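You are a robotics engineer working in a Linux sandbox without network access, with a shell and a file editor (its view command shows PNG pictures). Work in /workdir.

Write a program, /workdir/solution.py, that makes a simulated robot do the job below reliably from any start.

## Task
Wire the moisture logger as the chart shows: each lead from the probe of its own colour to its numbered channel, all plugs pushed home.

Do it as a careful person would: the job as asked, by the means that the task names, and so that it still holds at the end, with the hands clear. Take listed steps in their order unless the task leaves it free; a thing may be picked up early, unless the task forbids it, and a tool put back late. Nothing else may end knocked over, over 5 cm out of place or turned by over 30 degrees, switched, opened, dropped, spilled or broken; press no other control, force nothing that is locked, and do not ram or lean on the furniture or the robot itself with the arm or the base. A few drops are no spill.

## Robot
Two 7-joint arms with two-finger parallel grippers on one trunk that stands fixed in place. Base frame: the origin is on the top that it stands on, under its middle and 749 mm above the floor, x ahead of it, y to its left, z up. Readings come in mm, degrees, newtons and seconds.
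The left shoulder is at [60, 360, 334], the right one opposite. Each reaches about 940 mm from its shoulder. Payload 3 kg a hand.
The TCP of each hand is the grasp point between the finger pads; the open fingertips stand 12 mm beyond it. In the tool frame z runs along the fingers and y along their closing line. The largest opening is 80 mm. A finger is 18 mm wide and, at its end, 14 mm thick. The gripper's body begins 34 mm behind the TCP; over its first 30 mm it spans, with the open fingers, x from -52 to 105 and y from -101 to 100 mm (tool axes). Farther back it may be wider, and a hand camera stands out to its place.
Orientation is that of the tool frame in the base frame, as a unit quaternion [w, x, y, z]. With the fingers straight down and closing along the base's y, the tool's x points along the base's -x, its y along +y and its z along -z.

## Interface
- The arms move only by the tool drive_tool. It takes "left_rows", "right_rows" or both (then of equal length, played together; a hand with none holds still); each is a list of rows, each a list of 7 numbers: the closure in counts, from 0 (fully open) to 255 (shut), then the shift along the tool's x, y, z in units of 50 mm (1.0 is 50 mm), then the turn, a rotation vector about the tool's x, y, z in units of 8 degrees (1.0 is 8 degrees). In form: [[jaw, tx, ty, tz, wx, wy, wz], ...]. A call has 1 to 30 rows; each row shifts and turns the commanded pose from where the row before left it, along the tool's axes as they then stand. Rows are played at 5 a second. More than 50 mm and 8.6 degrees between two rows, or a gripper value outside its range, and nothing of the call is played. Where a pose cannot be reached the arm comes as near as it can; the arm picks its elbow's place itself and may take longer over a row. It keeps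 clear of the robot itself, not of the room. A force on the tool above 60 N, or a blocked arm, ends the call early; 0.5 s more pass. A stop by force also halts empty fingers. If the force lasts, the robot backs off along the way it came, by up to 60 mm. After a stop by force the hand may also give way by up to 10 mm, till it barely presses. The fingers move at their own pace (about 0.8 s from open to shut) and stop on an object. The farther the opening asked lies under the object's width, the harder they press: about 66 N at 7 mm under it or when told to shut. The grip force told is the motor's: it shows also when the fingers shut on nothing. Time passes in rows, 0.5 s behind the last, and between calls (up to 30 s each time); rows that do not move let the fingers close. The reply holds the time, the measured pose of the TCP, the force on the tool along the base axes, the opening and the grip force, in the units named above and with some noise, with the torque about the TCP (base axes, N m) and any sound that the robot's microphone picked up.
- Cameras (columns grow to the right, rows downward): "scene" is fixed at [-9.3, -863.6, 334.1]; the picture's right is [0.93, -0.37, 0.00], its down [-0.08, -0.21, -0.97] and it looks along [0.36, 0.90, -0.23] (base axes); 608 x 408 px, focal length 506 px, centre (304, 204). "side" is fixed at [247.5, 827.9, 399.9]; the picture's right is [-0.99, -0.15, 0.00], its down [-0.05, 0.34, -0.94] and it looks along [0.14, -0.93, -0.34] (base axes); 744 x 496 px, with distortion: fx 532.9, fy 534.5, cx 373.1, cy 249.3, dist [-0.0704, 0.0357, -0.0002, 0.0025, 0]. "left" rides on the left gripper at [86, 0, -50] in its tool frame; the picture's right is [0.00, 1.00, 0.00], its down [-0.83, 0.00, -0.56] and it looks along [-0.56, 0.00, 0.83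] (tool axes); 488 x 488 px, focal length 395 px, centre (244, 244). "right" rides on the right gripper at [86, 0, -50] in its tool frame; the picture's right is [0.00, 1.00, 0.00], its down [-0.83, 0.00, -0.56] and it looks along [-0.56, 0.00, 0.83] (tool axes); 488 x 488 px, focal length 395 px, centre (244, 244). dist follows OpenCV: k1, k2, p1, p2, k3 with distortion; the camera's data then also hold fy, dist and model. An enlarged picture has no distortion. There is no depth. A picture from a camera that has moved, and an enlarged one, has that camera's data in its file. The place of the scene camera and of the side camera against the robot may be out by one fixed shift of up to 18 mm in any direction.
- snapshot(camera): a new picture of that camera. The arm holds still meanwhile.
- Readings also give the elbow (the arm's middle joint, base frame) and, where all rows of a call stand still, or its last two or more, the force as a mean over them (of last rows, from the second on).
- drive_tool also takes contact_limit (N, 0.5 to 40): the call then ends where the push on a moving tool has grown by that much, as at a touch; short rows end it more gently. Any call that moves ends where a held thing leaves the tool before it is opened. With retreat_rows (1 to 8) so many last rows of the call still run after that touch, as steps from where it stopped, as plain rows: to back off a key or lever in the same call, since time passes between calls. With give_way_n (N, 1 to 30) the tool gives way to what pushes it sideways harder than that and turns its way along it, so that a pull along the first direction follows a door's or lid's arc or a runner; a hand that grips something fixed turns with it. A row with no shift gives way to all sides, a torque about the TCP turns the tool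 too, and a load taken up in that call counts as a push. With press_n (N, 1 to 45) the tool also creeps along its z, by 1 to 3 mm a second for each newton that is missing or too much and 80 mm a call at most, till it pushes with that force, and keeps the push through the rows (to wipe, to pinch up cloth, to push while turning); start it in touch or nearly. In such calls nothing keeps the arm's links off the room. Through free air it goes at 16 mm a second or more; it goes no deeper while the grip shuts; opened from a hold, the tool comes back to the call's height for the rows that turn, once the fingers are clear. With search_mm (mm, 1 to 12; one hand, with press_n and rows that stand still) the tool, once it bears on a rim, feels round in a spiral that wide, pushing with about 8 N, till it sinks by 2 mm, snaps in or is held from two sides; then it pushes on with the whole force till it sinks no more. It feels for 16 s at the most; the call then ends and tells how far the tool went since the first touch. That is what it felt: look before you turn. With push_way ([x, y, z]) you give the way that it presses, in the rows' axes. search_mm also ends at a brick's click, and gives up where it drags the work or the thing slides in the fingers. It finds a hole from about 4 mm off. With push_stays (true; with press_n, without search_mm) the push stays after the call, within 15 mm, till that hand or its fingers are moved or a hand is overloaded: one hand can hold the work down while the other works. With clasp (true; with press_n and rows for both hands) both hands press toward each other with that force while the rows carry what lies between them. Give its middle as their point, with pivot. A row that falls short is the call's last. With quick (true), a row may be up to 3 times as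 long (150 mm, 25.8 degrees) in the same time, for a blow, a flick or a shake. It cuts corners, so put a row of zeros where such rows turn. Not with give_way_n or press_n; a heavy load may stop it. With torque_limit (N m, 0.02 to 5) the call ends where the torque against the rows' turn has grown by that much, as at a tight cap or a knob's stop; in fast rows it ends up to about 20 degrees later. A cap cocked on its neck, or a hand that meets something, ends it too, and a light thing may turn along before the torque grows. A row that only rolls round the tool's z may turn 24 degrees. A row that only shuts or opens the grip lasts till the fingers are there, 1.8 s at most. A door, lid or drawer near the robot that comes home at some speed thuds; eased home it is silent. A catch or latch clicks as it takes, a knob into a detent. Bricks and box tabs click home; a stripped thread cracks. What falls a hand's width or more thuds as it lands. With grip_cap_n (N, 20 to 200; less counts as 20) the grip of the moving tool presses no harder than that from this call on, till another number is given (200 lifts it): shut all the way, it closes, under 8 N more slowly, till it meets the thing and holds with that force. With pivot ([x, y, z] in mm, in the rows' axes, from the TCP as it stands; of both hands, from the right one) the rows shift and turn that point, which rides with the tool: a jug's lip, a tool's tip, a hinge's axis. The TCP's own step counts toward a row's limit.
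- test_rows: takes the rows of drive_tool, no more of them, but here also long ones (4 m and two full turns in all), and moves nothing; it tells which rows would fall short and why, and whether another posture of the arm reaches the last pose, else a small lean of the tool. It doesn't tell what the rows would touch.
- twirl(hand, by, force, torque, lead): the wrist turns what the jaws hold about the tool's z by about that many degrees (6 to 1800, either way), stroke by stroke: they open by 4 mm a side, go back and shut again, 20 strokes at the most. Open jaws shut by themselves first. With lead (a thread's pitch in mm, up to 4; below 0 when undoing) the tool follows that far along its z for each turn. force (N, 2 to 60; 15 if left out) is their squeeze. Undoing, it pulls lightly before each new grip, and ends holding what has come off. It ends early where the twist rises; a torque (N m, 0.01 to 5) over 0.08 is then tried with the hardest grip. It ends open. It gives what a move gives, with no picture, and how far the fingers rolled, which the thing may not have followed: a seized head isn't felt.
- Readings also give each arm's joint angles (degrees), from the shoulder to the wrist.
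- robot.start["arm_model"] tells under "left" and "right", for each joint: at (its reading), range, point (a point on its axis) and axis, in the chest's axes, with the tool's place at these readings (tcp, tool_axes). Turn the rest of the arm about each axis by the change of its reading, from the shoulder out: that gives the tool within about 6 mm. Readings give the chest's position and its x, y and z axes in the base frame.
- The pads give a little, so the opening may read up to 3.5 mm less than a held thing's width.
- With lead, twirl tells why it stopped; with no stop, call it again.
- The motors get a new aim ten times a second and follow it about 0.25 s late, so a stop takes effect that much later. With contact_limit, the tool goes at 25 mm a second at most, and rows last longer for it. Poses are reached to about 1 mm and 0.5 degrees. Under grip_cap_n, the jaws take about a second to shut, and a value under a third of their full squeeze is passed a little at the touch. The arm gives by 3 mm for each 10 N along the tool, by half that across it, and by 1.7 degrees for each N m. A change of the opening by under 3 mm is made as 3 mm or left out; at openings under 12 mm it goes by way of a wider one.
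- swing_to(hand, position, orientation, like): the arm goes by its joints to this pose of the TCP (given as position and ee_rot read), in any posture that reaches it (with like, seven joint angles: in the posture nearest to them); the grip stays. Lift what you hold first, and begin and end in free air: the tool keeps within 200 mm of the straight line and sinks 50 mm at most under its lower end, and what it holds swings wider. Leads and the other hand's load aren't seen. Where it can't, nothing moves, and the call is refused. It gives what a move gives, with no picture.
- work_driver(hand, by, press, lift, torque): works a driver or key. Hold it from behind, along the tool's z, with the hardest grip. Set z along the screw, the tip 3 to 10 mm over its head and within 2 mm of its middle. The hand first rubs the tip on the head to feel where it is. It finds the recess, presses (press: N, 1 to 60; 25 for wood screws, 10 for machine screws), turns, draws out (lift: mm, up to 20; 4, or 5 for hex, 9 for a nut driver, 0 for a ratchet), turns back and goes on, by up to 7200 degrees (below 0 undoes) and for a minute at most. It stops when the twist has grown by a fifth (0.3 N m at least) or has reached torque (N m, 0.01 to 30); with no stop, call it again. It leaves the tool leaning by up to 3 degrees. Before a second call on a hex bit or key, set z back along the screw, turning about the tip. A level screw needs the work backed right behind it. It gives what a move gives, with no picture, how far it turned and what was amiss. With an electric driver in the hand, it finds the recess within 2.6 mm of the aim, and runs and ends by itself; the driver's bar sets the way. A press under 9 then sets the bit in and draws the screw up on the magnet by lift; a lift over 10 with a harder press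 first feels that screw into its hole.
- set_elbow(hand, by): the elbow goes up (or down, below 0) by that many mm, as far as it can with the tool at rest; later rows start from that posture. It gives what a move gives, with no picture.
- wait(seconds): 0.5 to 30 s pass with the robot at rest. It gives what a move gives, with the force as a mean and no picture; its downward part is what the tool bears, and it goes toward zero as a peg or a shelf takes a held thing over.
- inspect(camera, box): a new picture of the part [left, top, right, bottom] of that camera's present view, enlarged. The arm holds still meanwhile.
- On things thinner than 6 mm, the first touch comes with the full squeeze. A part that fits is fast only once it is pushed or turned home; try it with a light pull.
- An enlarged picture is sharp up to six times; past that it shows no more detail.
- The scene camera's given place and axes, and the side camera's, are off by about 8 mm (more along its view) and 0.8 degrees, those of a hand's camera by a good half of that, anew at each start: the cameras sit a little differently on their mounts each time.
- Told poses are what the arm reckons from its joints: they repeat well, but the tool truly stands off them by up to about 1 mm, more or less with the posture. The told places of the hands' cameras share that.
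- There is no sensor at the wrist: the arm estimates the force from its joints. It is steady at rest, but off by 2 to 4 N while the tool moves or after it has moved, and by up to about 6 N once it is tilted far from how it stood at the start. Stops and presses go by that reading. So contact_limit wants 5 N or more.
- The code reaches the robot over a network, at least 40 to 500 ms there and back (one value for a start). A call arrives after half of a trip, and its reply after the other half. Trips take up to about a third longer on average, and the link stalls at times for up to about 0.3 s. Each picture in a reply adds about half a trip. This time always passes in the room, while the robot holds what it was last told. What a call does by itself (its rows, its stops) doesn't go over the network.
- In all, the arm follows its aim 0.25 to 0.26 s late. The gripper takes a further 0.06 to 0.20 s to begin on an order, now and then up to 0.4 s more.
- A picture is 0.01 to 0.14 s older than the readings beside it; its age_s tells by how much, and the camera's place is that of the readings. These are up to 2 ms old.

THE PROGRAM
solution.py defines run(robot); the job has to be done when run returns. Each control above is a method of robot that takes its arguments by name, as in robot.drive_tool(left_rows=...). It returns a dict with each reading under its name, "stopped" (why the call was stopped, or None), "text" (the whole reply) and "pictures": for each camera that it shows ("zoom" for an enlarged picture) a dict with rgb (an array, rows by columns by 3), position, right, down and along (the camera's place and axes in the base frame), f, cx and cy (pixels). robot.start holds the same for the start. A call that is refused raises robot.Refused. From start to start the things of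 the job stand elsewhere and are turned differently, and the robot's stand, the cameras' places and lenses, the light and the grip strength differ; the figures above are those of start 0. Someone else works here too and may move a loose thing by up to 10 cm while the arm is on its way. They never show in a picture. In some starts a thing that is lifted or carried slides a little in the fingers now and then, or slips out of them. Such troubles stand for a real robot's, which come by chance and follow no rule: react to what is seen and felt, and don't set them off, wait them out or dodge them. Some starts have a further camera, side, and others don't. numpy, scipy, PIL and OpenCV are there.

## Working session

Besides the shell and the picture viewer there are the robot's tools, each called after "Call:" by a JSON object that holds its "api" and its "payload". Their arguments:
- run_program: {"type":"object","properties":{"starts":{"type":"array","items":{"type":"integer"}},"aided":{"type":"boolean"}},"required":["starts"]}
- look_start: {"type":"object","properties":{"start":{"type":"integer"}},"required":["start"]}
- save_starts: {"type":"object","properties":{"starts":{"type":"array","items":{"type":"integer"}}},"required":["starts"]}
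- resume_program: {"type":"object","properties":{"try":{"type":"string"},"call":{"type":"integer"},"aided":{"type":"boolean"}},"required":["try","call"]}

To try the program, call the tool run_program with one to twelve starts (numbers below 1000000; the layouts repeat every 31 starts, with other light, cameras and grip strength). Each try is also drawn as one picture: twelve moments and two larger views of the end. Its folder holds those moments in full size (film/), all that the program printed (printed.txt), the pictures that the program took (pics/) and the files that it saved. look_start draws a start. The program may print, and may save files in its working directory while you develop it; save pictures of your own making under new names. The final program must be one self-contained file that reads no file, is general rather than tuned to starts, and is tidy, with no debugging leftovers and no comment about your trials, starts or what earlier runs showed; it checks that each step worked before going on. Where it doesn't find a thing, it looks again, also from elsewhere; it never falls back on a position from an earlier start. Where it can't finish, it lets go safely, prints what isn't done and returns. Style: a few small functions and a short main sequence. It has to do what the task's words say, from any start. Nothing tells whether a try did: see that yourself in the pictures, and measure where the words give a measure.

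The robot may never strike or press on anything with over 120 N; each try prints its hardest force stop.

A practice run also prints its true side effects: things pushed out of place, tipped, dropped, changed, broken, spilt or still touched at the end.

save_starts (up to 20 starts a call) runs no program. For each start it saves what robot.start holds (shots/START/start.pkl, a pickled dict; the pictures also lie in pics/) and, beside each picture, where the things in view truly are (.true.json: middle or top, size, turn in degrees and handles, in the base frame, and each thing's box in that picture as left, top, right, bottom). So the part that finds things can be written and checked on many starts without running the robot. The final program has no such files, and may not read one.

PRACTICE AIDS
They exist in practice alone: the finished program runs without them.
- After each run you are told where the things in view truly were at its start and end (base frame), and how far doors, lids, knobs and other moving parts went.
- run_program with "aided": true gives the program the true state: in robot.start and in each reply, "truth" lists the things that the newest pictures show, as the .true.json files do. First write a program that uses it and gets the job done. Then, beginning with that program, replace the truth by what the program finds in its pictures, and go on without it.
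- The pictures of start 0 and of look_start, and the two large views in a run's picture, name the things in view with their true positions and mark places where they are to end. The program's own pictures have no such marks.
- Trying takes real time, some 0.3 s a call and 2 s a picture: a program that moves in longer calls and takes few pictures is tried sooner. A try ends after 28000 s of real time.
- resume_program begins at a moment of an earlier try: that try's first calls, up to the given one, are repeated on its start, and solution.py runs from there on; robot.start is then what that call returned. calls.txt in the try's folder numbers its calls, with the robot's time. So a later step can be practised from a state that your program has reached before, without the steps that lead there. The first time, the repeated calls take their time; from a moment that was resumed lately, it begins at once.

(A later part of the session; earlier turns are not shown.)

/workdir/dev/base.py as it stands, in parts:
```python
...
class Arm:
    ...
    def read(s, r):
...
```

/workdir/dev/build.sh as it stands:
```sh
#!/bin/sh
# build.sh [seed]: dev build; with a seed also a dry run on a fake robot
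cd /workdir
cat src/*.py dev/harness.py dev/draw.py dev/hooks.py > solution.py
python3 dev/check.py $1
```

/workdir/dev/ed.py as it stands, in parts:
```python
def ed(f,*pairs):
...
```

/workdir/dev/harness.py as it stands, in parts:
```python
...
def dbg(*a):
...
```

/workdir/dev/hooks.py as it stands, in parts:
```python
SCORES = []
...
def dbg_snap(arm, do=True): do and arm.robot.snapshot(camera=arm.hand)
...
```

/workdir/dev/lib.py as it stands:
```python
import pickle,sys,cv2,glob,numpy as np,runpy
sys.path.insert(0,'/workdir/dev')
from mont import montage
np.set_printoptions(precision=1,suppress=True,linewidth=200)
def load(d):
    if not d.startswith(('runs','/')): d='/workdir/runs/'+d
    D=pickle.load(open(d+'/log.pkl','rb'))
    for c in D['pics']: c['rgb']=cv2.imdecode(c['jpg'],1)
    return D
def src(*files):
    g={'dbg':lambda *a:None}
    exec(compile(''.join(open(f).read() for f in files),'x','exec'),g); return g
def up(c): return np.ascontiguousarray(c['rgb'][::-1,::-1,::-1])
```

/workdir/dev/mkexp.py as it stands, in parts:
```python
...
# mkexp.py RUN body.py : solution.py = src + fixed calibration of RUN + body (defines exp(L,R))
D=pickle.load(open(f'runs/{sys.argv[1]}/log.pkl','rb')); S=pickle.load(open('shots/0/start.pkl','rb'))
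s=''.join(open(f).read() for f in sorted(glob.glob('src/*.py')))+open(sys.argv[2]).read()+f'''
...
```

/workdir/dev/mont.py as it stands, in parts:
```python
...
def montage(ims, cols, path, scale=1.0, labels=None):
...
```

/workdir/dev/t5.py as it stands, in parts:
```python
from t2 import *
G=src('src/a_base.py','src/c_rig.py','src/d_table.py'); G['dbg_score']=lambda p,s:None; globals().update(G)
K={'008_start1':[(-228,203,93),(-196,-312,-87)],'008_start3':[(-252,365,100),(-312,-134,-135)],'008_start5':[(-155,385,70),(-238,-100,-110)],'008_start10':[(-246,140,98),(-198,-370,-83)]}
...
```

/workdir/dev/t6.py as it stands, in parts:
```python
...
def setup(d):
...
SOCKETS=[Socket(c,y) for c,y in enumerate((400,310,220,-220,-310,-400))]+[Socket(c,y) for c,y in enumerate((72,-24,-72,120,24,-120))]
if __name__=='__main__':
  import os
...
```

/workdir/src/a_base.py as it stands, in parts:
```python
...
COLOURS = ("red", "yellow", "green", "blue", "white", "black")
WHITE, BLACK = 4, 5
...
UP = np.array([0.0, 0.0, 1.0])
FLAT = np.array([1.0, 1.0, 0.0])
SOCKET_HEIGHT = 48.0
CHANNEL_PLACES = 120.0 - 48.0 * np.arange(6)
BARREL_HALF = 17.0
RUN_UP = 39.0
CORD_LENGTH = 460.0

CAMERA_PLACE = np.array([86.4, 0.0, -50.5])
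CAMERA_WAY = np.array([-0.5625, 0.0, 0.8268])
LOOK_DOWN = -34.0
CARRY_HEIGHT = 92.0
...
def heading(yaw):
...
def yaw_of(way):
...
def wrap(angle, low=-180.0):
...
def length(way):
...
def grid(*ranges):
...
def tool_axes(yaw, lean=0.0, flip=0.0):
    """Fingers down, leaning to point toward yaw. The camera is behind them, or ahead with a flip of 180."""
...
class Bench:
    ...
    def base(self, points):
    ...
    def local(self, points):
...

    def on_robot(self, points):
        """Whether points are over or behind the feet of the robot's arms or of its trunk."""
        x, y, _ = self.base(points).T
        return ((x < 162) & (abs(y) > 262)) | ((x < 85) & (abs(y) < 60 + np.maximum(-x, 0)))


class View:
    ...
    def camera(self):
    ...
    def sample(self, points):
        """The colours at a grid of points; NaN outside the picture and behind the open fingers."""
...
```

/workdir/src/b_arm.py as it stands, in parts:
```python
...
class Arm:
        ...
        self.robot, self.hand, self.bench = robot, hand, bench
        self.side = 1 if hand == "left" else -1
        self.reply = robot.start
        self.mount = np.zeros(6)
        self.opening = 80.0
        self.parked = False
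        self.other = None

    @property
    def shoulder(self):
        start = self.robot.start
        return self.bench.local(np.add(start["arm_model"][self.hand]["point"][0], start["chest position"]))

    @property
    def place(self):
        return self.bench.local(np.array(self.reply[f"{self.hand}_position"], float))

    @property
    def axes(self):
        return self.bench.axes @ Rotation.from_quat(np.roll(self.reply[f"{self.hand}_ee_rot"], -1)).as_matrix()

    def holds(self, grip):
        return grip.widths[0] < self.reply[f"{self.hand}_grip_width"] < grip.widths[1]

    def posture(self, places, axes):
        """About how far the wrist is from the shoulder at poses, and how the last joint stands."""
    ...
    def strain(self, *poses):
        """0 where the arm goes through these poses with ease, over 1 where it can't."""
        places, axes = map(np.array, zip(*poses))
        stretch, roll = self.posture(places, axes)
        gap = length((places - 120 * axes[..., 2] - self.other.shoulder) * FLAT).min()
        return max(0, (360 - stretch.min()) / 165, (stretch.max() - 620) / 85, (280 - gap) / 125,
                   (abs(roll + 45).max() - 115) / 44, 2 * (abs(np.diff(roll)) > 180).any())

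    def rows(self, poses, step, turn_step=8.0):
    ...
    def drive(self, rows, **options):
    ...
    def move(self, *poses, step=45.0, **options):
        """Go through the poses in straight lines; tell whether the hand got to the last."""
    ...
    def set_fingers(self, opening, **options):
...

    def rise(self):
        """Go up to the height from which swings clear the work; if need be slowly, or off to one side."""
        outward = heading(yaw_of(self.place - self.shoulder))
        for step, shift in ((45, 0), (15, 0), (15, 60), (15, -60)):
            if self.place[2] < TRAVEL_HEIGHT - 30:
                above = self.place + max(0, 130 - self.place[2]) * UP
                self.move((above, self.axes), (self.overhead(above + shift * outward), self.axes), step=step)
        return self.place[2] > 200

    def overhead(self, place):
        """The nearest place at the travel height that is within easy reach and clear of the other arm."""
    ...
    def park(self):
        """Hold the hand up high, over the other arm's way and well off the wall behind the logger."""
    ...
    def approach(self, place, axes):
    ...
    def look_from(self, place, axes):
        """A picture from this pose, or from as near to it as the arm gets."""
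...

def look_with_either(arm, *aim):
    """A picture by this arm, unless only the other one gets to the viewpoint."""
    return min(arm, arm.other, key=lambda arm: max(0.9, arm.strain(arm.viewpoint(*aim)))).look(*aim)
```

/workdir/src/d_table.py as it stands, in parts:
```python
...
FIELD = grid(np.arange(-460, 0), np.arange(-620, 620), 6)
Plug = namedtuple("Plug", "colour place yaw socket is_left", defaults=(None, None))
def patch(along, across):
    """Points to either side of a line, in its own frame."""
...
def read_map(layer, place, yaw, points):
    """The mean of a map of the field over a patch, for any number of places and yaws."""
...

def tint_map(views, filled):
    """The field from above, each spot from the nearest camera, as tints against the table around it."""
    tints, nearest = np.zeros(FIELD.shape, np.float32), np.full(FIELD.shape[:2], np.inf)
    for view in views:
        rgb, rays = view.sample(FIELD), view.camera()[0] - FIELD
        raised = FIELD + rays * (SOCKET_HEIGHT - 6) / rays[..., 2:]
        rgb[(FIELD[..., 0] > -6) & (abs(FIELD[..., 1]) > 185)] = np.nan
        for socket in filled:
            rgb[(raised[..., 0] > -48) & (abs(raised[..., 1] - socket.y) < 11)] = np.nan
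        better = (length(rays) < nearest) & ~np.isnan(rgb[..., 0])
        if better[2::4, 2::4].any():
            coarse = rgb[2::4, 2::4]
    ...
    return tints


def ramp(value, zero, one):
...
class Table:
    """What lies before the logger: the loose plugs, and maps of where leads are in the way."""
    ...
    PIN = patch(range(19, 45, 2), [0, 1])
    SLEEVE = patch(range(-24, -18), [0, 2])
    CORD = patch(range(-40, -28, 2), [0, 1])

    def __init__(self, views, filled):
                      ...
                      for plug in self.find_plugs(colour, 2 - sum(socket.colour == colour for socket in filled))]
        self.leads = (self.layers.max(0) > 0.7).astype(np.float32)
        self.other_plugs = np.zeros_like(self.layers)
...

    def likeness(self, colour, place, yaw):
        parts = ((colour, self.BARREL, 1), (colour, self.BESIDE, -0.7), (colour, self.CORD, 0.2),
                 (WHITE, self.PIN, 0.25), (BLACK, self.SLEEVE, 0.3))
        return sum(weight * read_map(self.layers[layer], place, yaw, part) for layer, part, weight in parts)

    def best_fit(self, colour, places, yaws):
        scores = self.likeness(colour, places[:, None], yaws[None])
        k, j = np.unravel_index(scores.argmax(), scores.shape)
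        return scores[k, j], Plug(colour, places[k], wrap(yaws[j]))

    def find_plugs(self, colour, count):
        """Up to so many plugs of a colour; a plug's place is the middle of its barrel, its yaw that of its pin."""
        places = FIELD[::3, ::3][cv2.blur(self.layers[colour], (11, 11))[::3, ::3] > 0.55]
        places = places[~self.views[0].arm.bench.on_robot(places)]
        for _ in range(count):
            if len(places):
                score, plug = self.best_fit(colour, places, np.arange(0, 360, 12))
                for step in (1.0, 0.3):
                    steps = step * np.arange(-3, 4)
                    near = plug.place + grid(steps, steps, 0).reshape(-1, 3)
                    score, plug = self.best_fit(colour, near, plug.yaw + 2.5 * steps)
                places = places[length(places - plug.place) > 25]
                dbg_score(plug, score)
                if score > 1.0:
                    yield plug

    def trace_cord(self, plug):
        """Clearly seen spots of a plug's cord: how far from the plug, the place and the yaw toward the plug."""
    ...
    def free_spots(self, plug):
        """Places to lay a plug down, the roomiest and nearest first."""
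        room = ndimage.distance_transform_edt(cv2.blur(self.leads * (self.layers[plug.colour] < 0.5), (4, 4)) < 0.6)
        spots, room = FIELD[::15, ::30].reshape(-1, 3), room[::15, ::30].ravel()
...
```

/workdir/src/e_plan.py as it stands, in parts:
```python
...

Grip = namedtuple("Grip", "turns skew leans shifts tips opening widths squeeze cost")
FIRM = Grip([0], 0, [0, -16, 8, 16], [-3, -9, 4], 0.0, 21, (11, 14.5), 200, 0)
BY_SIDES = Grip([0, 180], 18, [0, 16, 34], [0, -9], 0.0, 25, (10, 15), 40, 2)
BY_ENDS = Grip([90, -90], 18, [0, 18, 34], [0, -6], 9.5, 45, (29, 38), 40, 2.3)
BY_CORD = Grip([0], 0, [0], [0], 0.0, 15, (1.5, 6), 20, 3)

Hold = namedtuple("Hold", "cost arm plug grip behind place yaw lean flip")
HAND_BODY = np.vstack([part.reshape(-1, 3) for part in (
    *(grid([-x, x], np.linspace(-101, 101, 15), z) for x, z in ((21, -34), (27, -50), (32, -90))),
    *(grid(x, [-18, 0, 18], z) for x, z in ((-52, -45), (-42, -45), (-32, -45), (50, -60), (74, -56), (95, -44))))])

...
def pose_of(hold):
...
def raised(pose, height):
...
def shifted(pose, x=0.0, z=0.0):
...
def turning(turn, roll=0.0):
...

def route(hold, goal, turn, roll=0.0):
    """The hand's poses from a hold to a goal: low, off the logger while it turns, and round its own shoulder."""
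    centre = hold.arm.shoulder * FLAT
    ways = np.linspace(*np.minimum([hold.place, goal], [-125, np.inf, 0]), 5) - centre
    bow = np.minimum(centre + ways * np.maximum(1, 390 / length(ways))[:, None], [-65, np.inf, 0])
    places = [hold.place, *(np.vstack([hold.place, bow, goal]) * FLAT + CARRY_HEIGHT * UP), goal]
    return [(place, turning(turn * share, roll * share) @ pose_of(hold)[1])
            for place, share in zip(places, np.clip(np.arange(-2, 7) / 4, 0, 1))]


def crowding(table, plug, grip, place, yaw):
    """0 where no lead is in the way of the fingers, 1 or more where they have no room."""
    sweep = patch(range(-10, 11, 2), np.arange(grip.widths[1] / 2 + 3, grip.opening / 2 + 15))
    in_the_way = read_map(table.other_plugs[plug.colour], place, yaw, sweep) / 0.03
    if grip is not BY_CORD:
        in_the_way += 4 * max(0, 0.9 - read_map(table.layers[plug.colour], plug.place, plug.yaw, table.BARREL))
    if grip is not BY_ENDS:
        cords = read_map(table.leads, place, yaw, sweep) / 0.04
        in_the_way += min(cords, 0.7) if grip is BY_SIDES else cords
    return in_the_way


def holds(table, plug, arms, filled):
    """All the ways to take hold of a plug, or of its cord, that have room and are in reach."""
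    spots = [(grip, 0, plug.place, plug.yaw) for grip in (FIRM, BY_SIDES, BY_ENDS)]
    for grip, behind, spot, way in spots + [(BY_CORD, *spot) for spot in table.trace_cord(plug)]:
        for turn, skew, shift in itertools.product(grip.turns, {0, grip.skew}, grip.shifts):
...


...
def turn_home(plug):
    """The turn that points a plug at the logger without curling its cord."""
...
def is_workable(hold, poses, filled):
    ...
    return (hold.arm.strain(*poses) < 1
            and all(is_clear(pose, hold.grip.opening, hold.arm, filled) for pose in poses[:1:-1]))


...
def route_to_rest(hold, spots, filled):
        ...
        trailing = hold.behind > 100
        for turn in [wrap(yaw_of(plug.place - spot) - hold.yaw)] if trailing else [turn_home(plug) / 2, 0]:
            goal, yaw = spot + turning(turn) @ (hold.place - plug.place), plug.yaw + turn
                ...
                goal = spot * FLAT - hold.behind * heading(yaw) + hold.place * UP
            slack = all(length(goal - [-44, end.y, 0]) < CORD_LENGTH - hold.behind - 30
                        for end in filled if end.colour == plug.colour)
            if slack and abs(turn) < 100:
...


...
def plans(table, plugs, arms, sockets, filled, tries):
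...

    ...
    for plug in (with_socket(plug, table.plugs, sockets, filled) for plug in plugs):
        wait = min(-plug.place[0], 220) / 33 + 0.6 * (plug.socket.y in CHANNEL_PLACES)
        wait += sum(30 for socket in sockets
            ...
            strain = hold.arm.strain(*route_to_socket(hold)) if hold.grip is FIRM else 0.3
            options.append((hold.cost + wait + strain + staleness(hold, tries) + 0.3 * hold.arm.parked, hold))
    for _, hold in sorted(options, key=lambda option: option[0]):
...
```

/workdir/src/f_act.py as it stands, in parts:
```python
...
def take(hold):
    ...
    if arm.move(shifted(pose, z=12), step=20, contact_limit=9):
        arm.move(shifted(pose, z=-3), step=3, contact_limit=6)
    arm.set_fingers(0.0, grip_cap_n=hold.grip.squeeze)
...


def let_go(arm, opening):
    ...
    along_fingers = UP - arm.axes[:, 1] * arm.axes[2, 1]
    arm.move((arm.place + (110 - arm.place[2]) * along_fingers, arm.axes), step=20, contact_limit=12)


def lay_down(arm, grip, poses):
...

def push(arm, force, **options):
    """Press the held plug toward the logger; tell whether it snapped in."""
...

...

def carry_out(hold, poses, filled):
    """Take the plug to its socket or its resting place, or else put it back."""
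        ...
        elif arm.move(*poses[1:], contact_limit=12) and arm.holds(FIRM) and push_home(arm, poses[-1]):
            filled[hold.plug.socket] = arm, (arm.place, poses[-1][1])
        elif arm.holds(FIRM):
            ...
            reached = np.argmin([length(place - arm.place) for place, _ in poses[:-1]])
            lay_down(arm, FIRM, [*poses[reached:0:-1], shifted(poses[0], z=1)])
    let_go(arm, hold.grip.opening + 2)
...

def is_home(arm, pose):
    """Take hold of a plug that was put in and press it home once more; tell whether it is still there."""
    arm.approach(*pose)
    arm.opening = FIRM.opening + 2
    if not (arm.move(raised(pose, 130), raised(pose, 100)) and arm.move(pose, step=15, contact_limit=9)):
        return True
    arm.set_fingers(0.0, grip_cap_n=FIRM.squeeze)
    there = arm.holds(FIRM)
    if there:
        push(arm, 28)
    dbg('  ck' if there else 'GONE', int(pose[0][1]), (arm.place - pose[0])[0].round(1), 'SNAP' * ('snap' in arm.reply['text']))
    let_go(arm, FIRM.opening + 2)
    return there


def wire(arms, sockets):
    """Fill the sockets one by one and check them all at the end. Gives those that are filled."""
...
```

View /workdir/v/a.png

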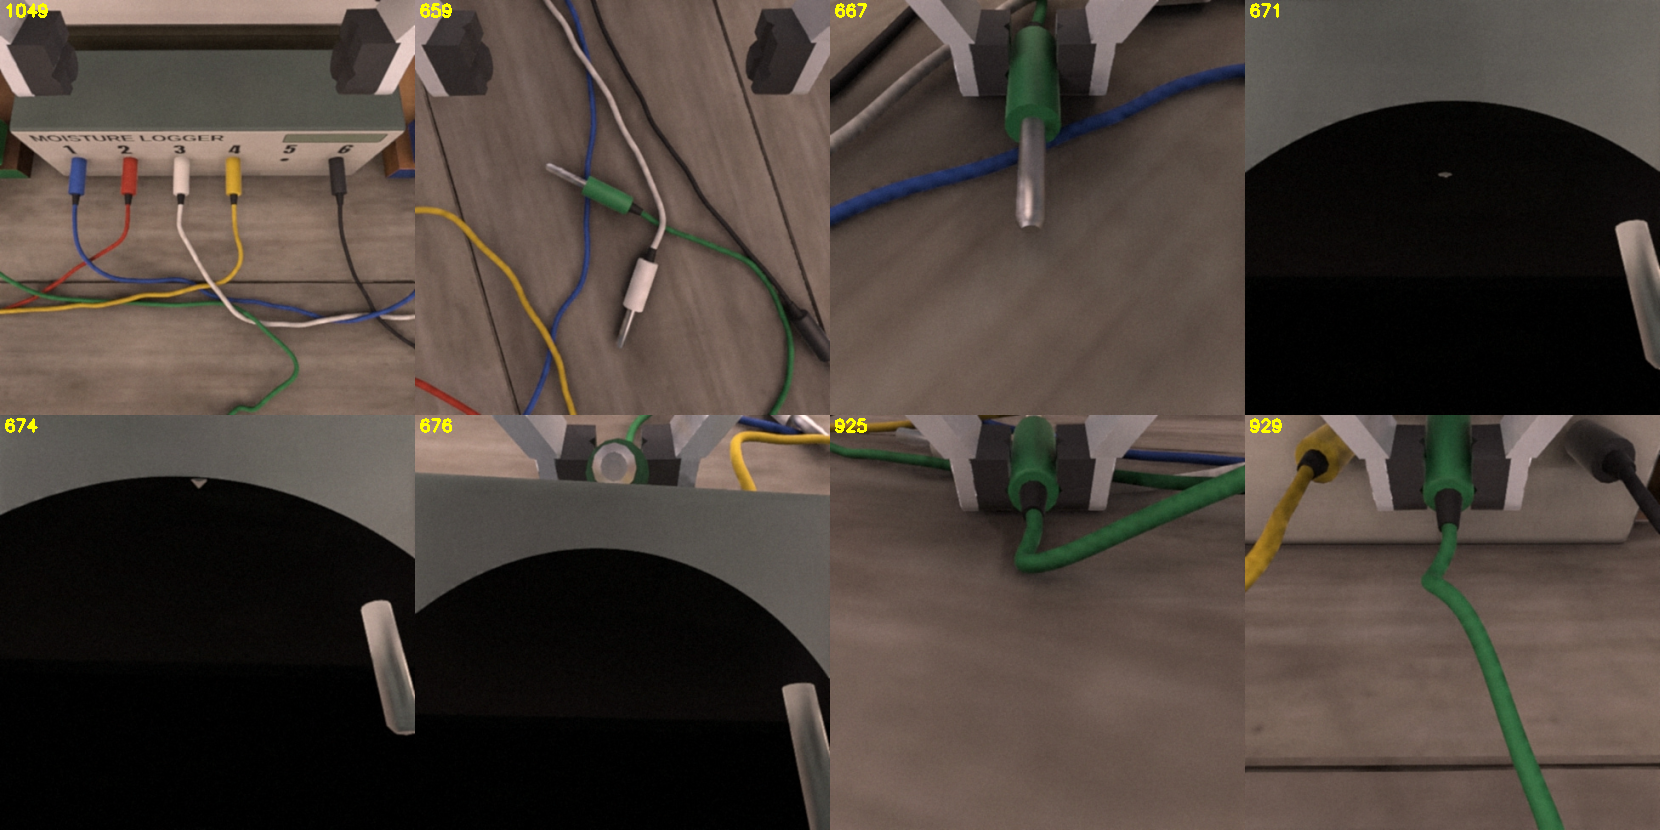

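```bash
cd /workdir
cat > dev/det.py <<'E'
from t6 import *
from multiprocessing import Pool
import re
def work(d):
    D,arms,V=setup(d); out=[]; last=None
    for call,t in list(D['tables'].items()):
        if len(t['views'])!=3: continue
        last=(last or 0)+1
        if last%int(sys.argv[2])!=1 and sys.argv[2]!='1': continue
        filled=[min(SOCKETS,key=lambda s:abs(s.y-f[1])) for f in t['filled']]; vs=[V[i] for i in t['views']]
        if max(v.camera()[0][2] for v in vs)<250: continue
        SCORES.clear(); T=Table(vs,filled); sc={id(p):s for p,s in SCORES}
        tr={tuple(x['centre']):x['name'].split()[0] for v in vs for x in v.picture['truth'] or [] if 'plug' in x['name']}
        tr=[(COLOURS.index(n),arms[0].bench.local(np.array(c))) for c,n in tr.items()]
        tm=None
        def crop(place,yaw):
            v=min(vs,key=lambda v:length(v.camera()[0]-place)+1e3*np.isnan(v.sample(place[None,None]).sum())); g=grid(np.arange(-35,36),np.arange(-60,61)); return np.nan_to_num(v.sample(place+g[...,1:]*heading(yaw)-g[...,:1]*heading(yaw+90))).astype(np.uint8)[...,::-1]
        for p in T.plugs:
            e=min([length((q-p.place-10*heading(p.yaw))*FLAT) for c,q in tr if c==p.colour]+[99])
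            out.append((d,call,p.colour,sc.get(id(p),0),e,crop(p.place,p.yaw),'det'))
        for c,q in tr:
            if q[2]<35 and not any(p.colour==c and length((q-p.place)*FLAT)<25 for p in T.plugs): out.append((d,call,c,0,q.round(),crop(q,0.),'miss'))
        if sum(p.colour==5 for p in T.plugs)+sum(s.colour==5 for s in filled)!=2: out.append((d,call,5,0,0,None,'nblack'))
    return out
if __name__=='__main__':
    R=sum(Pool(2).map(work,[f.split('/')[1] for f in sorted(glob.glob(f'runs/{sys.argv[1]}'))],1),[]); pickle.dump(R,open('/tmp/det.pkl','wb'))
    det=[r for r in R if r[6]=='det']; col=[r for r in det if r[2]<5]
    print(len(col),'bad',sum(r[4]>7 for r in col),'miss',sum(r[6]=='miss' for r in R),'black',len(det)-len(col),'nblack',[(r[0][9:],r[1]) for r in R if r[6]=='nblack'])
    show=[r for r in col if r[4]>7][:12]+[r for r in R if r[6]=='miss'][:12]+sorted([r for r in det if r[2]==5],key=lambda r:r[3])[:int(sys.argv[3])]
    montage([cv2.resize(np.clip(r[5]*1.4,0,255).astype(np.uint8),None,fx=1.9,fy=1.9) for r in show],8,'v/a.png',1,['%s:%d %s %.2f'%(r[0][9:],r[1],'rygbwk'[r[2]],r[3]) for r in show])
E
time python3 dev/det.py '015_*' 3 32
```

```text
640 bad 8 miss 11 black 182 nblack []
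real	0m33.424s
user	1m1.624s
sys	0m1.203s
```

View /workdir/v/a.png

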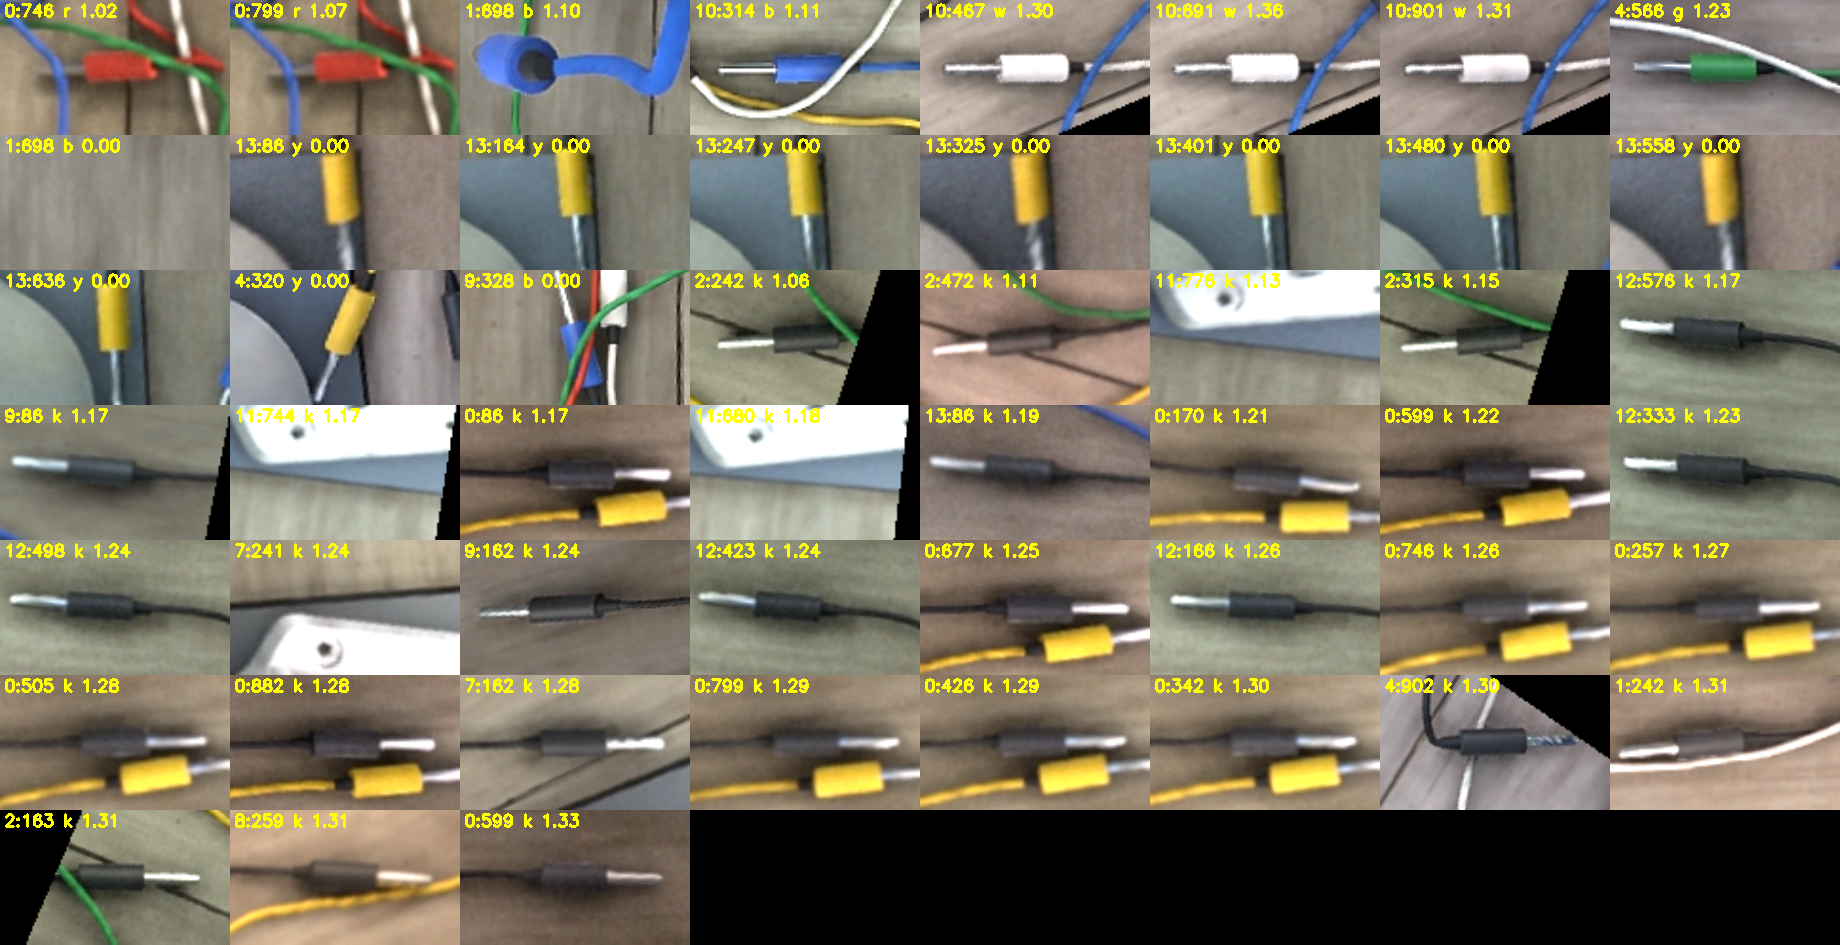

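```bash
cd /workdir && cat > /tmp/a.py <<'E'
import sys; sys.path.insert(0,'/workdir/dev')
from t6 import *
import re
o=[]
for f in sorted(glob.glob('runs/015_*/out.txt')):
    last={}
    for blk in open(f).read().split(']  close ')[1:]:
        m=re.match(r'\d+ \d+ (\w+) \((-?\d+),(-?\d+),(-?\d+)\) (\w+).*-> \((-?\d+),(-?\d+)\) sock (-?\d+)',blk); k=m[8]; y=int(m[4])
        if k in last:
            y0,g,gr=last.pop(k); o.append((gr[3],y0,y,round(float(length(g-[int(m[2]),int(m[3])])))))
        if m[5] in('BY_ENDS','BY_SIDES') and 'laid True' in blk.split('] plan')[0]: last[k]=(y,np.array([int(m[6]),int(m[7])]),m[5])
a=np.array([(abs(x[1]),np.sign(x[1])*x[2]-abs(x[1])/2,x[3]) for x in o])
for lo,hi in((0,40),(40,70),(70,100),(100,180)):
    s=a[(a[:,0]>=lo)&(a[:,0]<hi)]; print(lo,hi,len(s),'yaw back',np.percentile(s[:,1],[10,50,90]),'shift',np.percentile(s[:,2],[10,50,90]))
E
python3 /tmp/a.py
```

```text
0 40 15 yaw back [-21.5  -2.5   9.3] shift [ 1.4  6.  25. ]
40 70 23 yaw back [-4.5  2.  41.8] shift [ 1.2  5.  39.2]
70 100 59 yaw back [-0.8 26.  71. ] shift [ 2.  10.  51.8]
100 180 49 yaw back [-14.7  35.5  71.5] shift [ 3.  10.  61.2]
```

```bash
cd /workdir && cp -r src dev/src_015 && cat dev/ed.py && cat > /tmp/p.py <<'E'
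import sys; sys.path.insert(0,'/workdir/dev')
from ed import ed
ed('src/d_table.py','''        parts = ((colour, self.BARREL, 1), (colour, self.BESIDE, -0.7), (colour, self.CORD, 0.2),
                 (WHITE, self.PIN, 0.25), (BLACK, self.SLEEVE, 0.3))''','''        parts = ((colour, self.BARREL, 1), (colour, self.BESIDE, -0.7), (colour, self.CORD, 0.2),
                 (colour, self.AHEAD, -0.2), (WHITE, self.PIN, 0.3), (BLACK, self.SLEEVE, 0.3))''',
'''    SLEEVE = patch''','''    AHEAD = patch(range(52, 66, 2), [0, 2])
    SLEEVE = patch''',
'''    def best_fit(self, colour, places, yaws):
        scores = self.likeness(colour, places[:, None], yaws[None])
        k, j = np.unravel_index(scores.argmax(), scores.shape)
        return scores[k, j], Plug(colour, places[k], wrap(yaws[j]))
''','''    def best_fit(self, colour, places, yaws):
        """The likeliest plug at or near these places and yaws, with its score."""
        for steps in np.outer([1.5, 0.6, 0.25, 0], range(-3, 4)):
            scores = self.likeness(colour, places[:, None], yaws[None])
            k, j = np.unravel_index(scores.argmax(), scores.shape)
            plug = Plug(colour, places[k], wrap(yaws[j]))
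            places, yaws = plug.place + grid(steps, steps, 0).reshape(-1, 3), plug.yaw + 2.5 * steps
        return scores.max(), plug
''',
'''        places = places[~self.views[0].arm.bench.on_robot(places)]
''','''        if colour in (WHITE, BLACK):
            places = places[~self.views[0].arm.bench.on_robot(places, 6)]
''',
'''                for step in (1.0, 0.3):
                    steps = step * np.arange(-3, 4)
                    near = plug.place + grid(steps, steps, 0).reshape(-1, 3)
                    score, plug = self.best_fit(colour, near, plug.yaw + 2.5 * steps)
                places = places[length(places - plug.place) > 25]
''','''                reverse = self.best_fit(colour, plug.place[None], np.array([plug.yaw + 180]))
                score, plug = reverse if reverse[0] > score else (score, plug)
                places = places[length(places - plug.place) > 33]
''')
ed('src/a_base.py','''    def on_robot(self, points):''','''    def on_robot(self, points, margin=0.0):''',
'''        return ((x < 162) & (abs(y) > 262)) | ((x < 85) & (abs(y) < 60 + np.maximum(-x, 0)))''',
'''        return ((x < 162 + margin) & (abs(y) > 262 - margin)) | ((x < 85) & (abs(y) < 60 + np.maximum(-x, 0)))''')
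E
python3 /tmp/p.py; time python3 dev/det.py '015_*' 2 24
```

```text
def ed(f,*pairs):
    s=open('/workdir/'+f).read()
    for a,b in zip(pairs[::2],pairs[1::2]):
        assert s.count(a)==1,(f,s.count(a),a)
        s=s.replace(a,b)
    open('/workdir/'+f,'w').write(s)
937 bad 2 miss 9 black 265 nblack [('11', 705), ('11', 744), ('11', 765), ('11', 786)]
real	1m2.293s
user	1m56.060s
sys	0m1.829s
```

View /workdir/v/a.png

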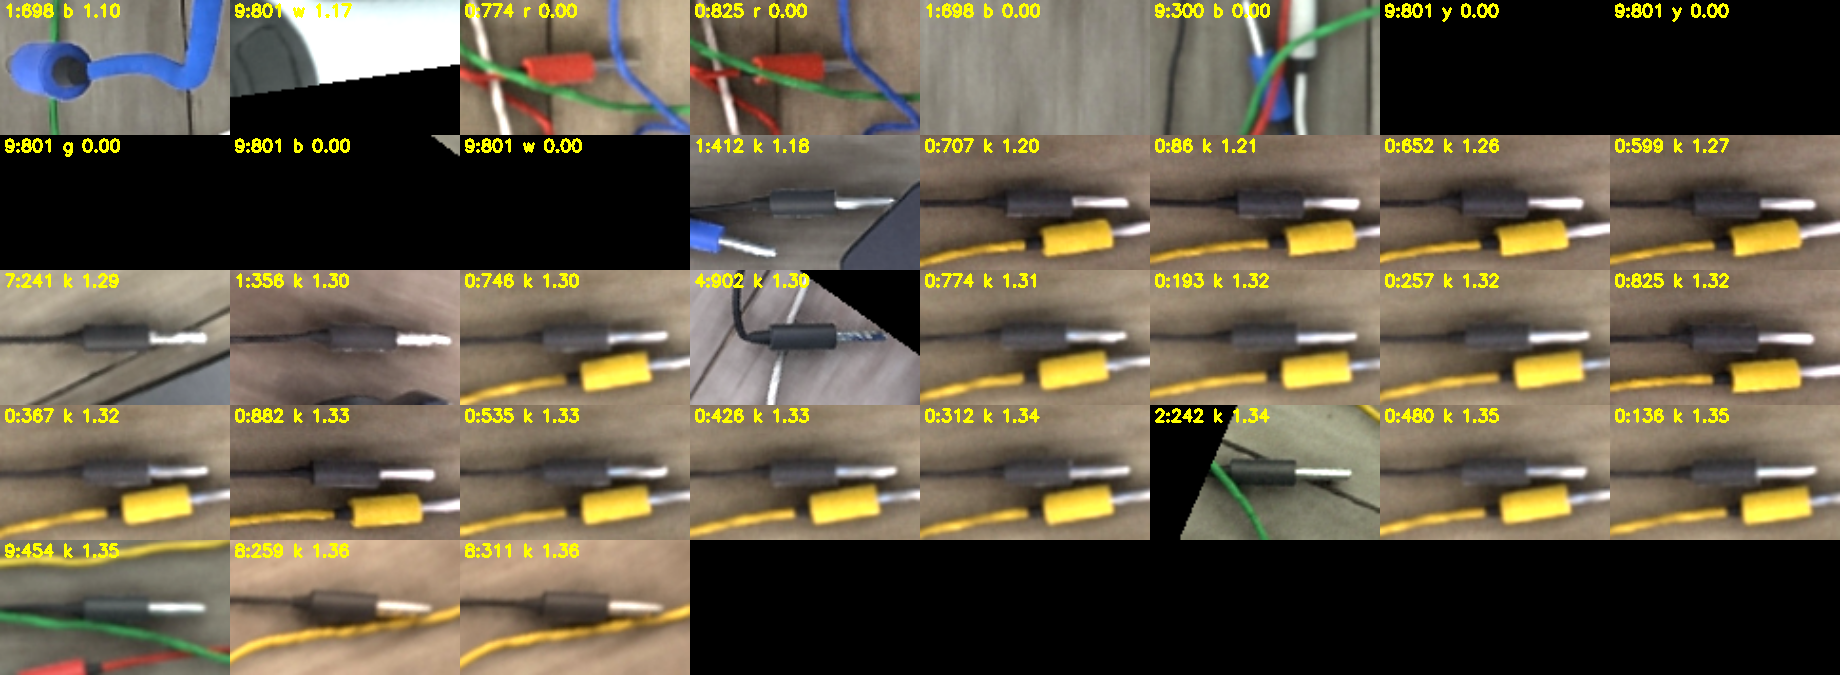

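```bash
cd /workdir && grep -h " ck\|GONE" runs/015_*/out.txt | awk '{print $4,$6,$7}' | sort | uniq -c | awk '{printf "%s ", $3 $4}'; cat > /tmp/p.py <<'E'
import sys; sys.path.insert(0,'/workdir/dev')
from ed import ed
s=open('/workdir/src/d_table.py').read()
a=s.index("        self.leads = (self.layers.max(0)"); b=s.index("    def likeness")
ed('src/d_table.py',s[a:b],'''        self.leads = (self.layers > 0.7).astype(np.float32)
        self.leads[BLACK] *= 1 - outline(self.plugs, -17, 17, 28) + outline(self.plugs, -9, 9, 10)

    def obstacles(self, colour):
        """Maps of the plugs of other colours, of the leads of other colours, and of all leads."""
        plugs = [plug for plug in self.plugs if plug.colour != colour]
        return (np.maximum(outline(plugs, -11, 11, 13), outline(plugs, -24, 44, 6)),
                np.delete(self.leads, colour, 0).max(0), self.leads.max(0))

''',
'''                if score > 1.0:''','''                if score > (1.05 if colour in (WHITE, BLACK) else 0.8):''',
'''def tint_map(''','''def outline(plugs, rear, front, width):
    """A map of the field with a stripe along each of the plugs."""
    layer = np.zeros(FIELD.shape[:2], np.float32)
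    for plug in plugs:
        ends = np.rint(plug.place + np.outer([rear, front], heading(plug.yaw)) - FIELD[0, 0]).astype(int)
        cv2.line(layer, *ends[:, 1::-1].tolist(), 1, width)
    return layer


def tint_map(''',
s[s.index("        room = ndimage.distance"):],'''        room = ndimage.distance_transform_edt(cv2.blur(self.obstacles(plug.colour)[1], (4, 4)) < 0.6)
        spots = grid(np.arange(-335, -120, 15), np.arange(-440, 441, 20), 6).reshape(-1, 3)
        spots = spots[length(spots - plug.place) > 45]
        tight = read_map(ramp(room, 14, 2), spots, plug.yaw, patch(range(-20, 50, 5), range(0, 30, 5)))
        tight += 2 * read_map(ramp(room, 36, 10), spots, plug.yaw, patch([0, -3], [0, 3])) ** 2
        return spots[np.argsort(250 * tight + length(spots - plug.place) + abs(spots[:, 1]) / 4)][:120]
''')

ed('src/b_arm.py','''    def holds(self, grip):''','''    @property
    def force(self):
        return self.bench.axes @ self.reply[f"{self.hand}_ft_force"]

    def holds(self, grip):''',
'''        gap = length((places - 120 * axes[..., 2] - self.other.shoulder) * FLAT).min()
        return max(0, (360 - stretch.min()) / 165, (stretch.max() - 620) / 85, (280 - gap) / 125,
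                   (abs(roll + 45).max() - 115) / 44, 2 * (abs(np.diff(roll)) > 180).any())''',
'''        to_arm = length((places - 120 * axes[..., 2] - self.other.shoulder) * FLAT).min()
        to_trunk = length(self.bench.base(places - 60 * axes[..., 2]) * FLAT).min()
        return max(0, (360 - stretch.min()) / 165, (stretch.max() - 620) / 85, (280 - to_arm) / 85,
                   (200 - to_trunk) / 55, (abs(roll + 45).max() - 115) / 44, 2 * (abs(np.diff(roll)) > 180).any())''',
'''    def rise(self):''','''    def rise(self, **options):''',
'''                self.move((above, self.axes), (self.overhead(above + shift * outward), self.axes), step=step)''',
'''                high = self.overhead(above + shift * outward)
                self.move((above + shift * outward / 2, self.axes), (high, self.axes), step=step, **options)''',
'''def look_with_either(''','''def look_down(arm, target):
    """A close picture from straight over the target, by this arm if it gets there with ease."""
    options = []
    for looker, yaw in itertools.product((arm, arm.other), range(0, 360, 20)):
        axes = tool_axes(yaw, LOOK_DOWN)
        pose = target - axes @ (CAMERA_PLACE + 240 * CAMERA_WAY), axes
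        if (pose[0] - 207 * axes[:, 2])[0] < 0:
            strain = looker.strain(pose, (looker.overhead(pose[0]), axes))
            options.append((strain + 0.6 * (looker is not arm) + abs(looker.posture(*pose)[1] + 45) / 900, looker, pose))
    _, looker, pose = min(options, key=lambda option: option[0])
    looker.other.park()
    return looker.look_from(*pose)


def look_with_either(''')

s=open('/workdir/src/e_plan.py').read()
ed('src/e_plan.py','(74, -56), (95, -44))))])','(74, -56), (95, -44), (113, -58))))])',
s[s.index("def route("):s.index("def holds(")],'''def route(hold, goal, turn, roll=0.0):
    """The hand's poses from a hold to a goal.

    It backs the pin out from under what may lie on it, and stays low, off the logger and off its own shoulder.
    """
    back = hold.place - 45 * heading(hold.yaw if hold.grip is BY_CORD else hold.plug.yaw) + 16 * UP
    back[0] = min(back[0], max(hold.place[0], -125))
    centre = hold.arm.shoulder * FLAT
    ways = np.linspace(*np.minimum([back, goal], [-125, np.inf, 0]), 5) - centre
    bow = np.minimum(centre + ways * np.maximum(1, 390 / length(ways))[:, None], [-65, np.inf, 0])
    places = [hold.place, back, *(np.vstack([back, bow, goal]) * FLAT + CARRY_HEIGHT * UP), goal]
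    return [(place, turning(turn * share, roll * share) @ pose_of(hold)[1])
            for place, share in zip(places, np.clip(np.arange(-3, 7) / 4, 0, 1))]


def crowding(obstacles, grip, place, yaw):
    """0 where no lead is under or between the fingers but the one they want, 1 or more where they have no room."""
    other_plugs, other_leads, leads = obstacles
    under = patch(range(-10, 11, 2), np.arange(grip.widths[1] / 2 + 3, grip.opening / 2 + 15))
    between = patch(range(-5, 6) if grip is BY_ENDS else range(-10, 11), np.arange(max(2, grip.widths[0] / 2)))
    cords = read_map(leads, place, yaw, under) / 0.04
    return (read_map(other_plugs, place, yaw, under) / 0.03 + read_map(other_leads, place, yaw, between) / 0.06
            + min(cords, grip.minds_cords))


''',
'''Grip = namedtuple("Grip", "turns skew leans shifts tips opening widths squeeze cost")
FIRM = Grip([0], 0, [0, -16, 8, 16], [-3, -9, 4], 0.0, 21, (11, 14.5), 200, 0)
BY_SIDES = Grip([0, 180], 18, [0, 16, 34], [0, -9], 0.0, 25, (10, 15), 40, 2)
BY_ENDS = Grip([90, -90], 18, [0, 18, 34], [0, -6], 9.5, 45, (29, 38), 40, 2.3)
BY_CORD = Grip([0], 0, [0], [0], 0.0, 15, (1.5, 6), 20, 3)''',
'''Grip = namedtuple("Grip", "turns skew leans shifts tips opening widths squeeze minds_cords cost")
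FIRM = Grip([0], 0, [0, -16, 8, 16], [-3, -8, 4], 0.0, 21, (11, 14.5), 200, 1, 0)
BY_SIDES = Grip([0, 180], 18, [0, 16, 34], [0, -9, 9], 0.0, 23, (10, 15), 40, 0.6, 2)
BY_ENDS = Grip([90, -90], 18, [0, 18, 34], [0, -6], 9.5, 45, (29, 38), 40, 0, 2.5)
BY_CORD = Grip([0], 0, [0], [0], 0.0, 15, (1.5, 6), 20, 1, 3)''',
'''    for grip, behind, spot, way in spots + [(BY_CORD, *spot) for spot in table.trace_cord(plug)]:''',
'''    obstacles = table.obstacles(plug.colour)
    for grip, behind, spot, way in spots + [(BY_CORD, *spot) for spot in table.trace_cord(plug)]:''',
'crowding(table, plug, grip, place, yaw)','crowding(obstacles, grip, place, yaw)',
'for pose in poses[:1:-1]))','for pose in poses[:0:-1]))',
'''        for turn in [wrap(yaw_of(plug.place - spot) - hold.yaw)] if trailing else [turn_home(plug) / 2, 0]:''',
'''        turns = sorted([0, turn_home(plug) / 2], key=lambda turn: abs(abs(turn_home(plug) - turn) - 90))
        for turn in [wrap(yaw_of(plug.place - spot) - hold.yaw)] if trailing else turns:''',
'''            slack = all(length(goal - [-44, end.y, 0]) < CORD_LENGTH - hold.behind - 30
                        for end in filled if end.colour == plug.colour)''',
'''            slack = all(150 < length(place - [-44, end.y, 0]) < CORD_LENGTH - hold.behind + spare
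                        for place, spare in ((hold.place, 99), (goal, -30)) for end in filled if end.colour == plug.colour)''',
'''+ 0.6 * (plug.socket.y in CHANNEL_PLACES)''','''+ 1.5 * (plug.socket.y in CHANNEL_PLACES and not begun)''',
'''        wait = min(-plug''','''        begun = any(socket.colour == plug.colour for socket in filled)
        wait = min(-plug''',
'''            options.append((hold.cost + wait + strain''','''            strain -= 3 * (hold.grip is FIRM and any(last.plug.socket == plug.socket for last in tries[-1:]))
            options.append((hold.cost + wait + strain''')

s=open('/workdir/src/f_act.py').read()
ed('src/f_act.py','shifted(pose, z=-3), step=3,','shifted(pose, z=-1.5), step=2.5,',
'''step=20, contact_limit=12)
''','''step=20, contact_limit=12)
    arm.rise(contact_limit=12)
''',
s[s.index("def push(arm"):s.index("def carry_out(")],'''def bear(arm, rest, force, end):
    """Step along the socket until the hand pushes with this force or is at the end; tell whether the plug snapped in.

    The steps give way to side loads, which would bind the pin. Rest is what the force reads without a load.
    """
    snapped = False
    for _ in range(22):
        lack = arm.force - rest + [force, 0, 0]
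        if snapped or abs(lack[0]) < 3 or (arm.place[0] - end) * force > 0:
            break
        snapped = "snap" in arm.reply["text"]
        arm.drive(arm.rows([(arm.place + np.clip(0.2 * lack, -2.5, 2.5), arm.axes)], 2) + [np.zeros(6)] * 2)
    return snapped or "snap" in arm.reply["text"]


def press(arm, rest, force, end):
    snapped = bear(arm, rest, force, end)
    dbg('  press', (arm.place[0] - end).round(1), (arm.force - rest).round(), snapped)
    arm.drive(np.zeros((2, 6)))
    bear(arm, rest, 0, end)
    return snapped


def press_by_sleeve(arm, force):
    """Shut the fingers behind the barrel and push it, so that they can't slip."""
    rest = arm.force
    arm.set_fingers(0.0, grip_cap_n=BY_SLEEVE.squeeze)
    return arm.holds(BY_SLEEVE) and press(arm, rest, force, SLEEVE_PLACE + 9)


def enter(arm, ready):
    """Feel for the socket and slide the pin in up to its catch. A pin that jams is aslant and is levelled."""
    for _ in range(3):
        arm.drive(np.zeros((2, 6)), press_n=15, push_way=arm.axes[0].tolist(), search_mm=6)
        short, _, high = arm.place - ready[0] - [RUN_UP, 0, 0]
        dbg('  push', arm.place - ready[0] - [RUN_UP, 0, 0]); dbg_snap(arm, short < -15)
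        if short > -15:
            return True
        mouth = np.array([0, arm.place[1], SOCKET_HEIGHT])
        tilt = Rotation.from_euler("y", -np.clip(3 * high, -6, 6), degrees=True).as_matrix()
        arm.move((mouth + tilt @ (arm.place - mouth), tilt @ arm.axes), step=2)
    return False


def push_home(arm, ready):
    """Put the held plug into the socket before it; tell whether it snapped in."""
    rest = arm.force
    if not enter(arm, ready):
        press(arm, rest, -20, ready[0][0])
        return False
    if press(arm, rest, 52, ready[0][0] + RUN_UP + 3):
        return True
    arm.set_fingers(FIRM.opening)
    arm.move((np.array([SLEEVE_PLACE - 11, *ready[0][1:]]), ready[1]), step=10, contact_limit=12)
    return press_by_sleeve(arm, 52) or arm.holds(BY_SLEEVE)


''',
'''            filled[hold.plug.socket] = arm, (arm.place, poses[-1][1])''','''            filled[hold.plug.socket] = arm, (np.array([SLEEVE_PLACE, *poses[-1][0][1:]]), poses[-1][1])''',
'''*poses[reached:0:-1], shifted(poses[0], z=1)])''','''*poses[reached:1:-1], raised(poses[0], 30), shifted(poses[0], z=1)])''',
s[s.index("def is_home("):s.index("def wire(")],'''def is_home(arm, pose):
    """Press a plug that was put in once more; tell whether it is still there."""
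    arm.approach(*pose)
    arm.opening = FIRM.opening
    reached = arm.move(raised(pose, 130)) and arm.move(pose, contact_limit=9)
    if reached:
        press_by_sleeve(arm, 45)
    gone = reached and not arm.holds(BY_SLEEVE)
    dbg('GONE' if gone else '  ck', int(pose[0][1]), reached, (arm.place - pose[0])[0].round(1), arm.reply[f"{arm.hand}_grip_width"])
    let_go(arm, FIRM.opening)
    return not gone


''')
ed('src/e_plan.py','''
Hold = namedtuple''','''BY_SLEEVE = FIRM._replace(widths=(4.2, 14.5))

Hold = namedtuple''')
ed('src/a_base.py','RUN_UP = 39.0\n','SLEEVE_PLACE = -44.5\nRUN_UP = 39.0\n')
E
python3 /tmp/p.py; sh dev/build.sh; cat dev/check.py
```

```text
-0.0 -0.1 -0.2 -0.3 -0.4 -0.5 -0.6 -0.7 -1.4 0.0 0.1 0.3 0.4 0.5 0.6 0.8 0.9 1.8 1.9 unused ['look_down', 'os']
"""undefined globals + dry run of solution.py on a fake kinematic robot with random outcomes"""
from lib import *
import dis,builtins,types,os,random,time
from scipy.spatial.transform import Rotation as R
G=runpy.run_path('/workdir/solution.py'); G=G['wire'].__globals__
used=set()
def walk(c):
    for i in dis.get_instructions(c):
        if i.opname in('LOAD_GLOBAL','LOAD_NAME','LOAD_ATTR'): used.add(i.argval)
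        if i.opname=='LOAD_GLOBAL' and i.argval not in G and not hasattr(builtins,i.argval) and i.argval!='SPY': print('UNDEFINED',i.argval,c.co_name)
    for k in c.co_consts:
        if isinstance(k,types.CodeType): walk(k)
walk(compile(open('/workdir/solution.py').read(),'s','exec'))
print('unused',[k for k in G if k not in used and not k.startswith('__') and k!='run'])
D=load('013_start2')
class Fake:
    class Refused(Exception): pass
    def __init__(s): s.start=pickle.load(open('/workdir/shots/2/start.pkl','rb')); s.r={k:v for k,v in s.start.items() if k!='pictures'}; s.k=0; s.t0=time.time()
    def rep(s,**k): return dict(dict(s.r,stopped=None,text='',pictures={}),**k)
    def drive_tool(s,**k):
        h='left' if 'left_rows' in k else 'right'; p=np.array(s.r[h+'_position'],float); q=R.from_quat(np.roll(s.r[h+'_ee_rot'],-1)); assert 0<len(k[h+'_rows'])<=30
        import json; json.dumps(k)
        for row in k[h+'_rows']:
            assert np.linalg.norm(row[1:4])<=1 and np.linalg.norm(row[4:])<=1.07 and 0<=row[0]<=255
            p=p+q.apply(np.array(row[1:4])*50); q=q*R.from_rotvec(np.array(row[4:])*8,degrees=True)
        was=s.r[h+'_grip_width']; w=80*(1-row[0]/255)
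        if w==0: w=was if s.shut else random.choice([0]+9*[33 if was>40 else 12.5 if was>18 else 3])
        s.shut=row[0]==255
        s.r.update({h+'_position':p.tolist(),h+'_ee_rot':np.roll(q.as_quat(),1).tolist(),h+'_grip_width':w})
        return s.rep(text='snap'*(random.random()<.7),stopped='x' if 'contact_limit' in k and random.random()<.1 else None)
    def swing_to(s,hand,position,orientation,like):
        if random.random()<.05: raise s.Refused('no')
        s.r.update({hand+'_position':position,hand+'_ee_rot':orientation}); return s.rep()
    def test_rows(s,**k): assert len(list(k.values())[0])<=30; return s.rep(text='every row is in reach'*(random.random()<.9))
    def snapshot(s,camera):
        if s.k<16: c=D['pics'][s.k]
        else: c=min(D['pics'][16:22],key=lambda c:np.linalg.norm(np.array(c['position'])-s.r[camera+'_position'])+1e3*(c['cam']!=camera))
        s.k+=1; return s.rep(pictures={camera:dict(c)})
if len(sys.argv)>1:
    os.makedirs('/tmp/fake',exist_ok=True); os.chdir('/tmp/fake'); random.seed(int(sys.argv[1])); G['run'](Fake()); print('dry run ok')
```

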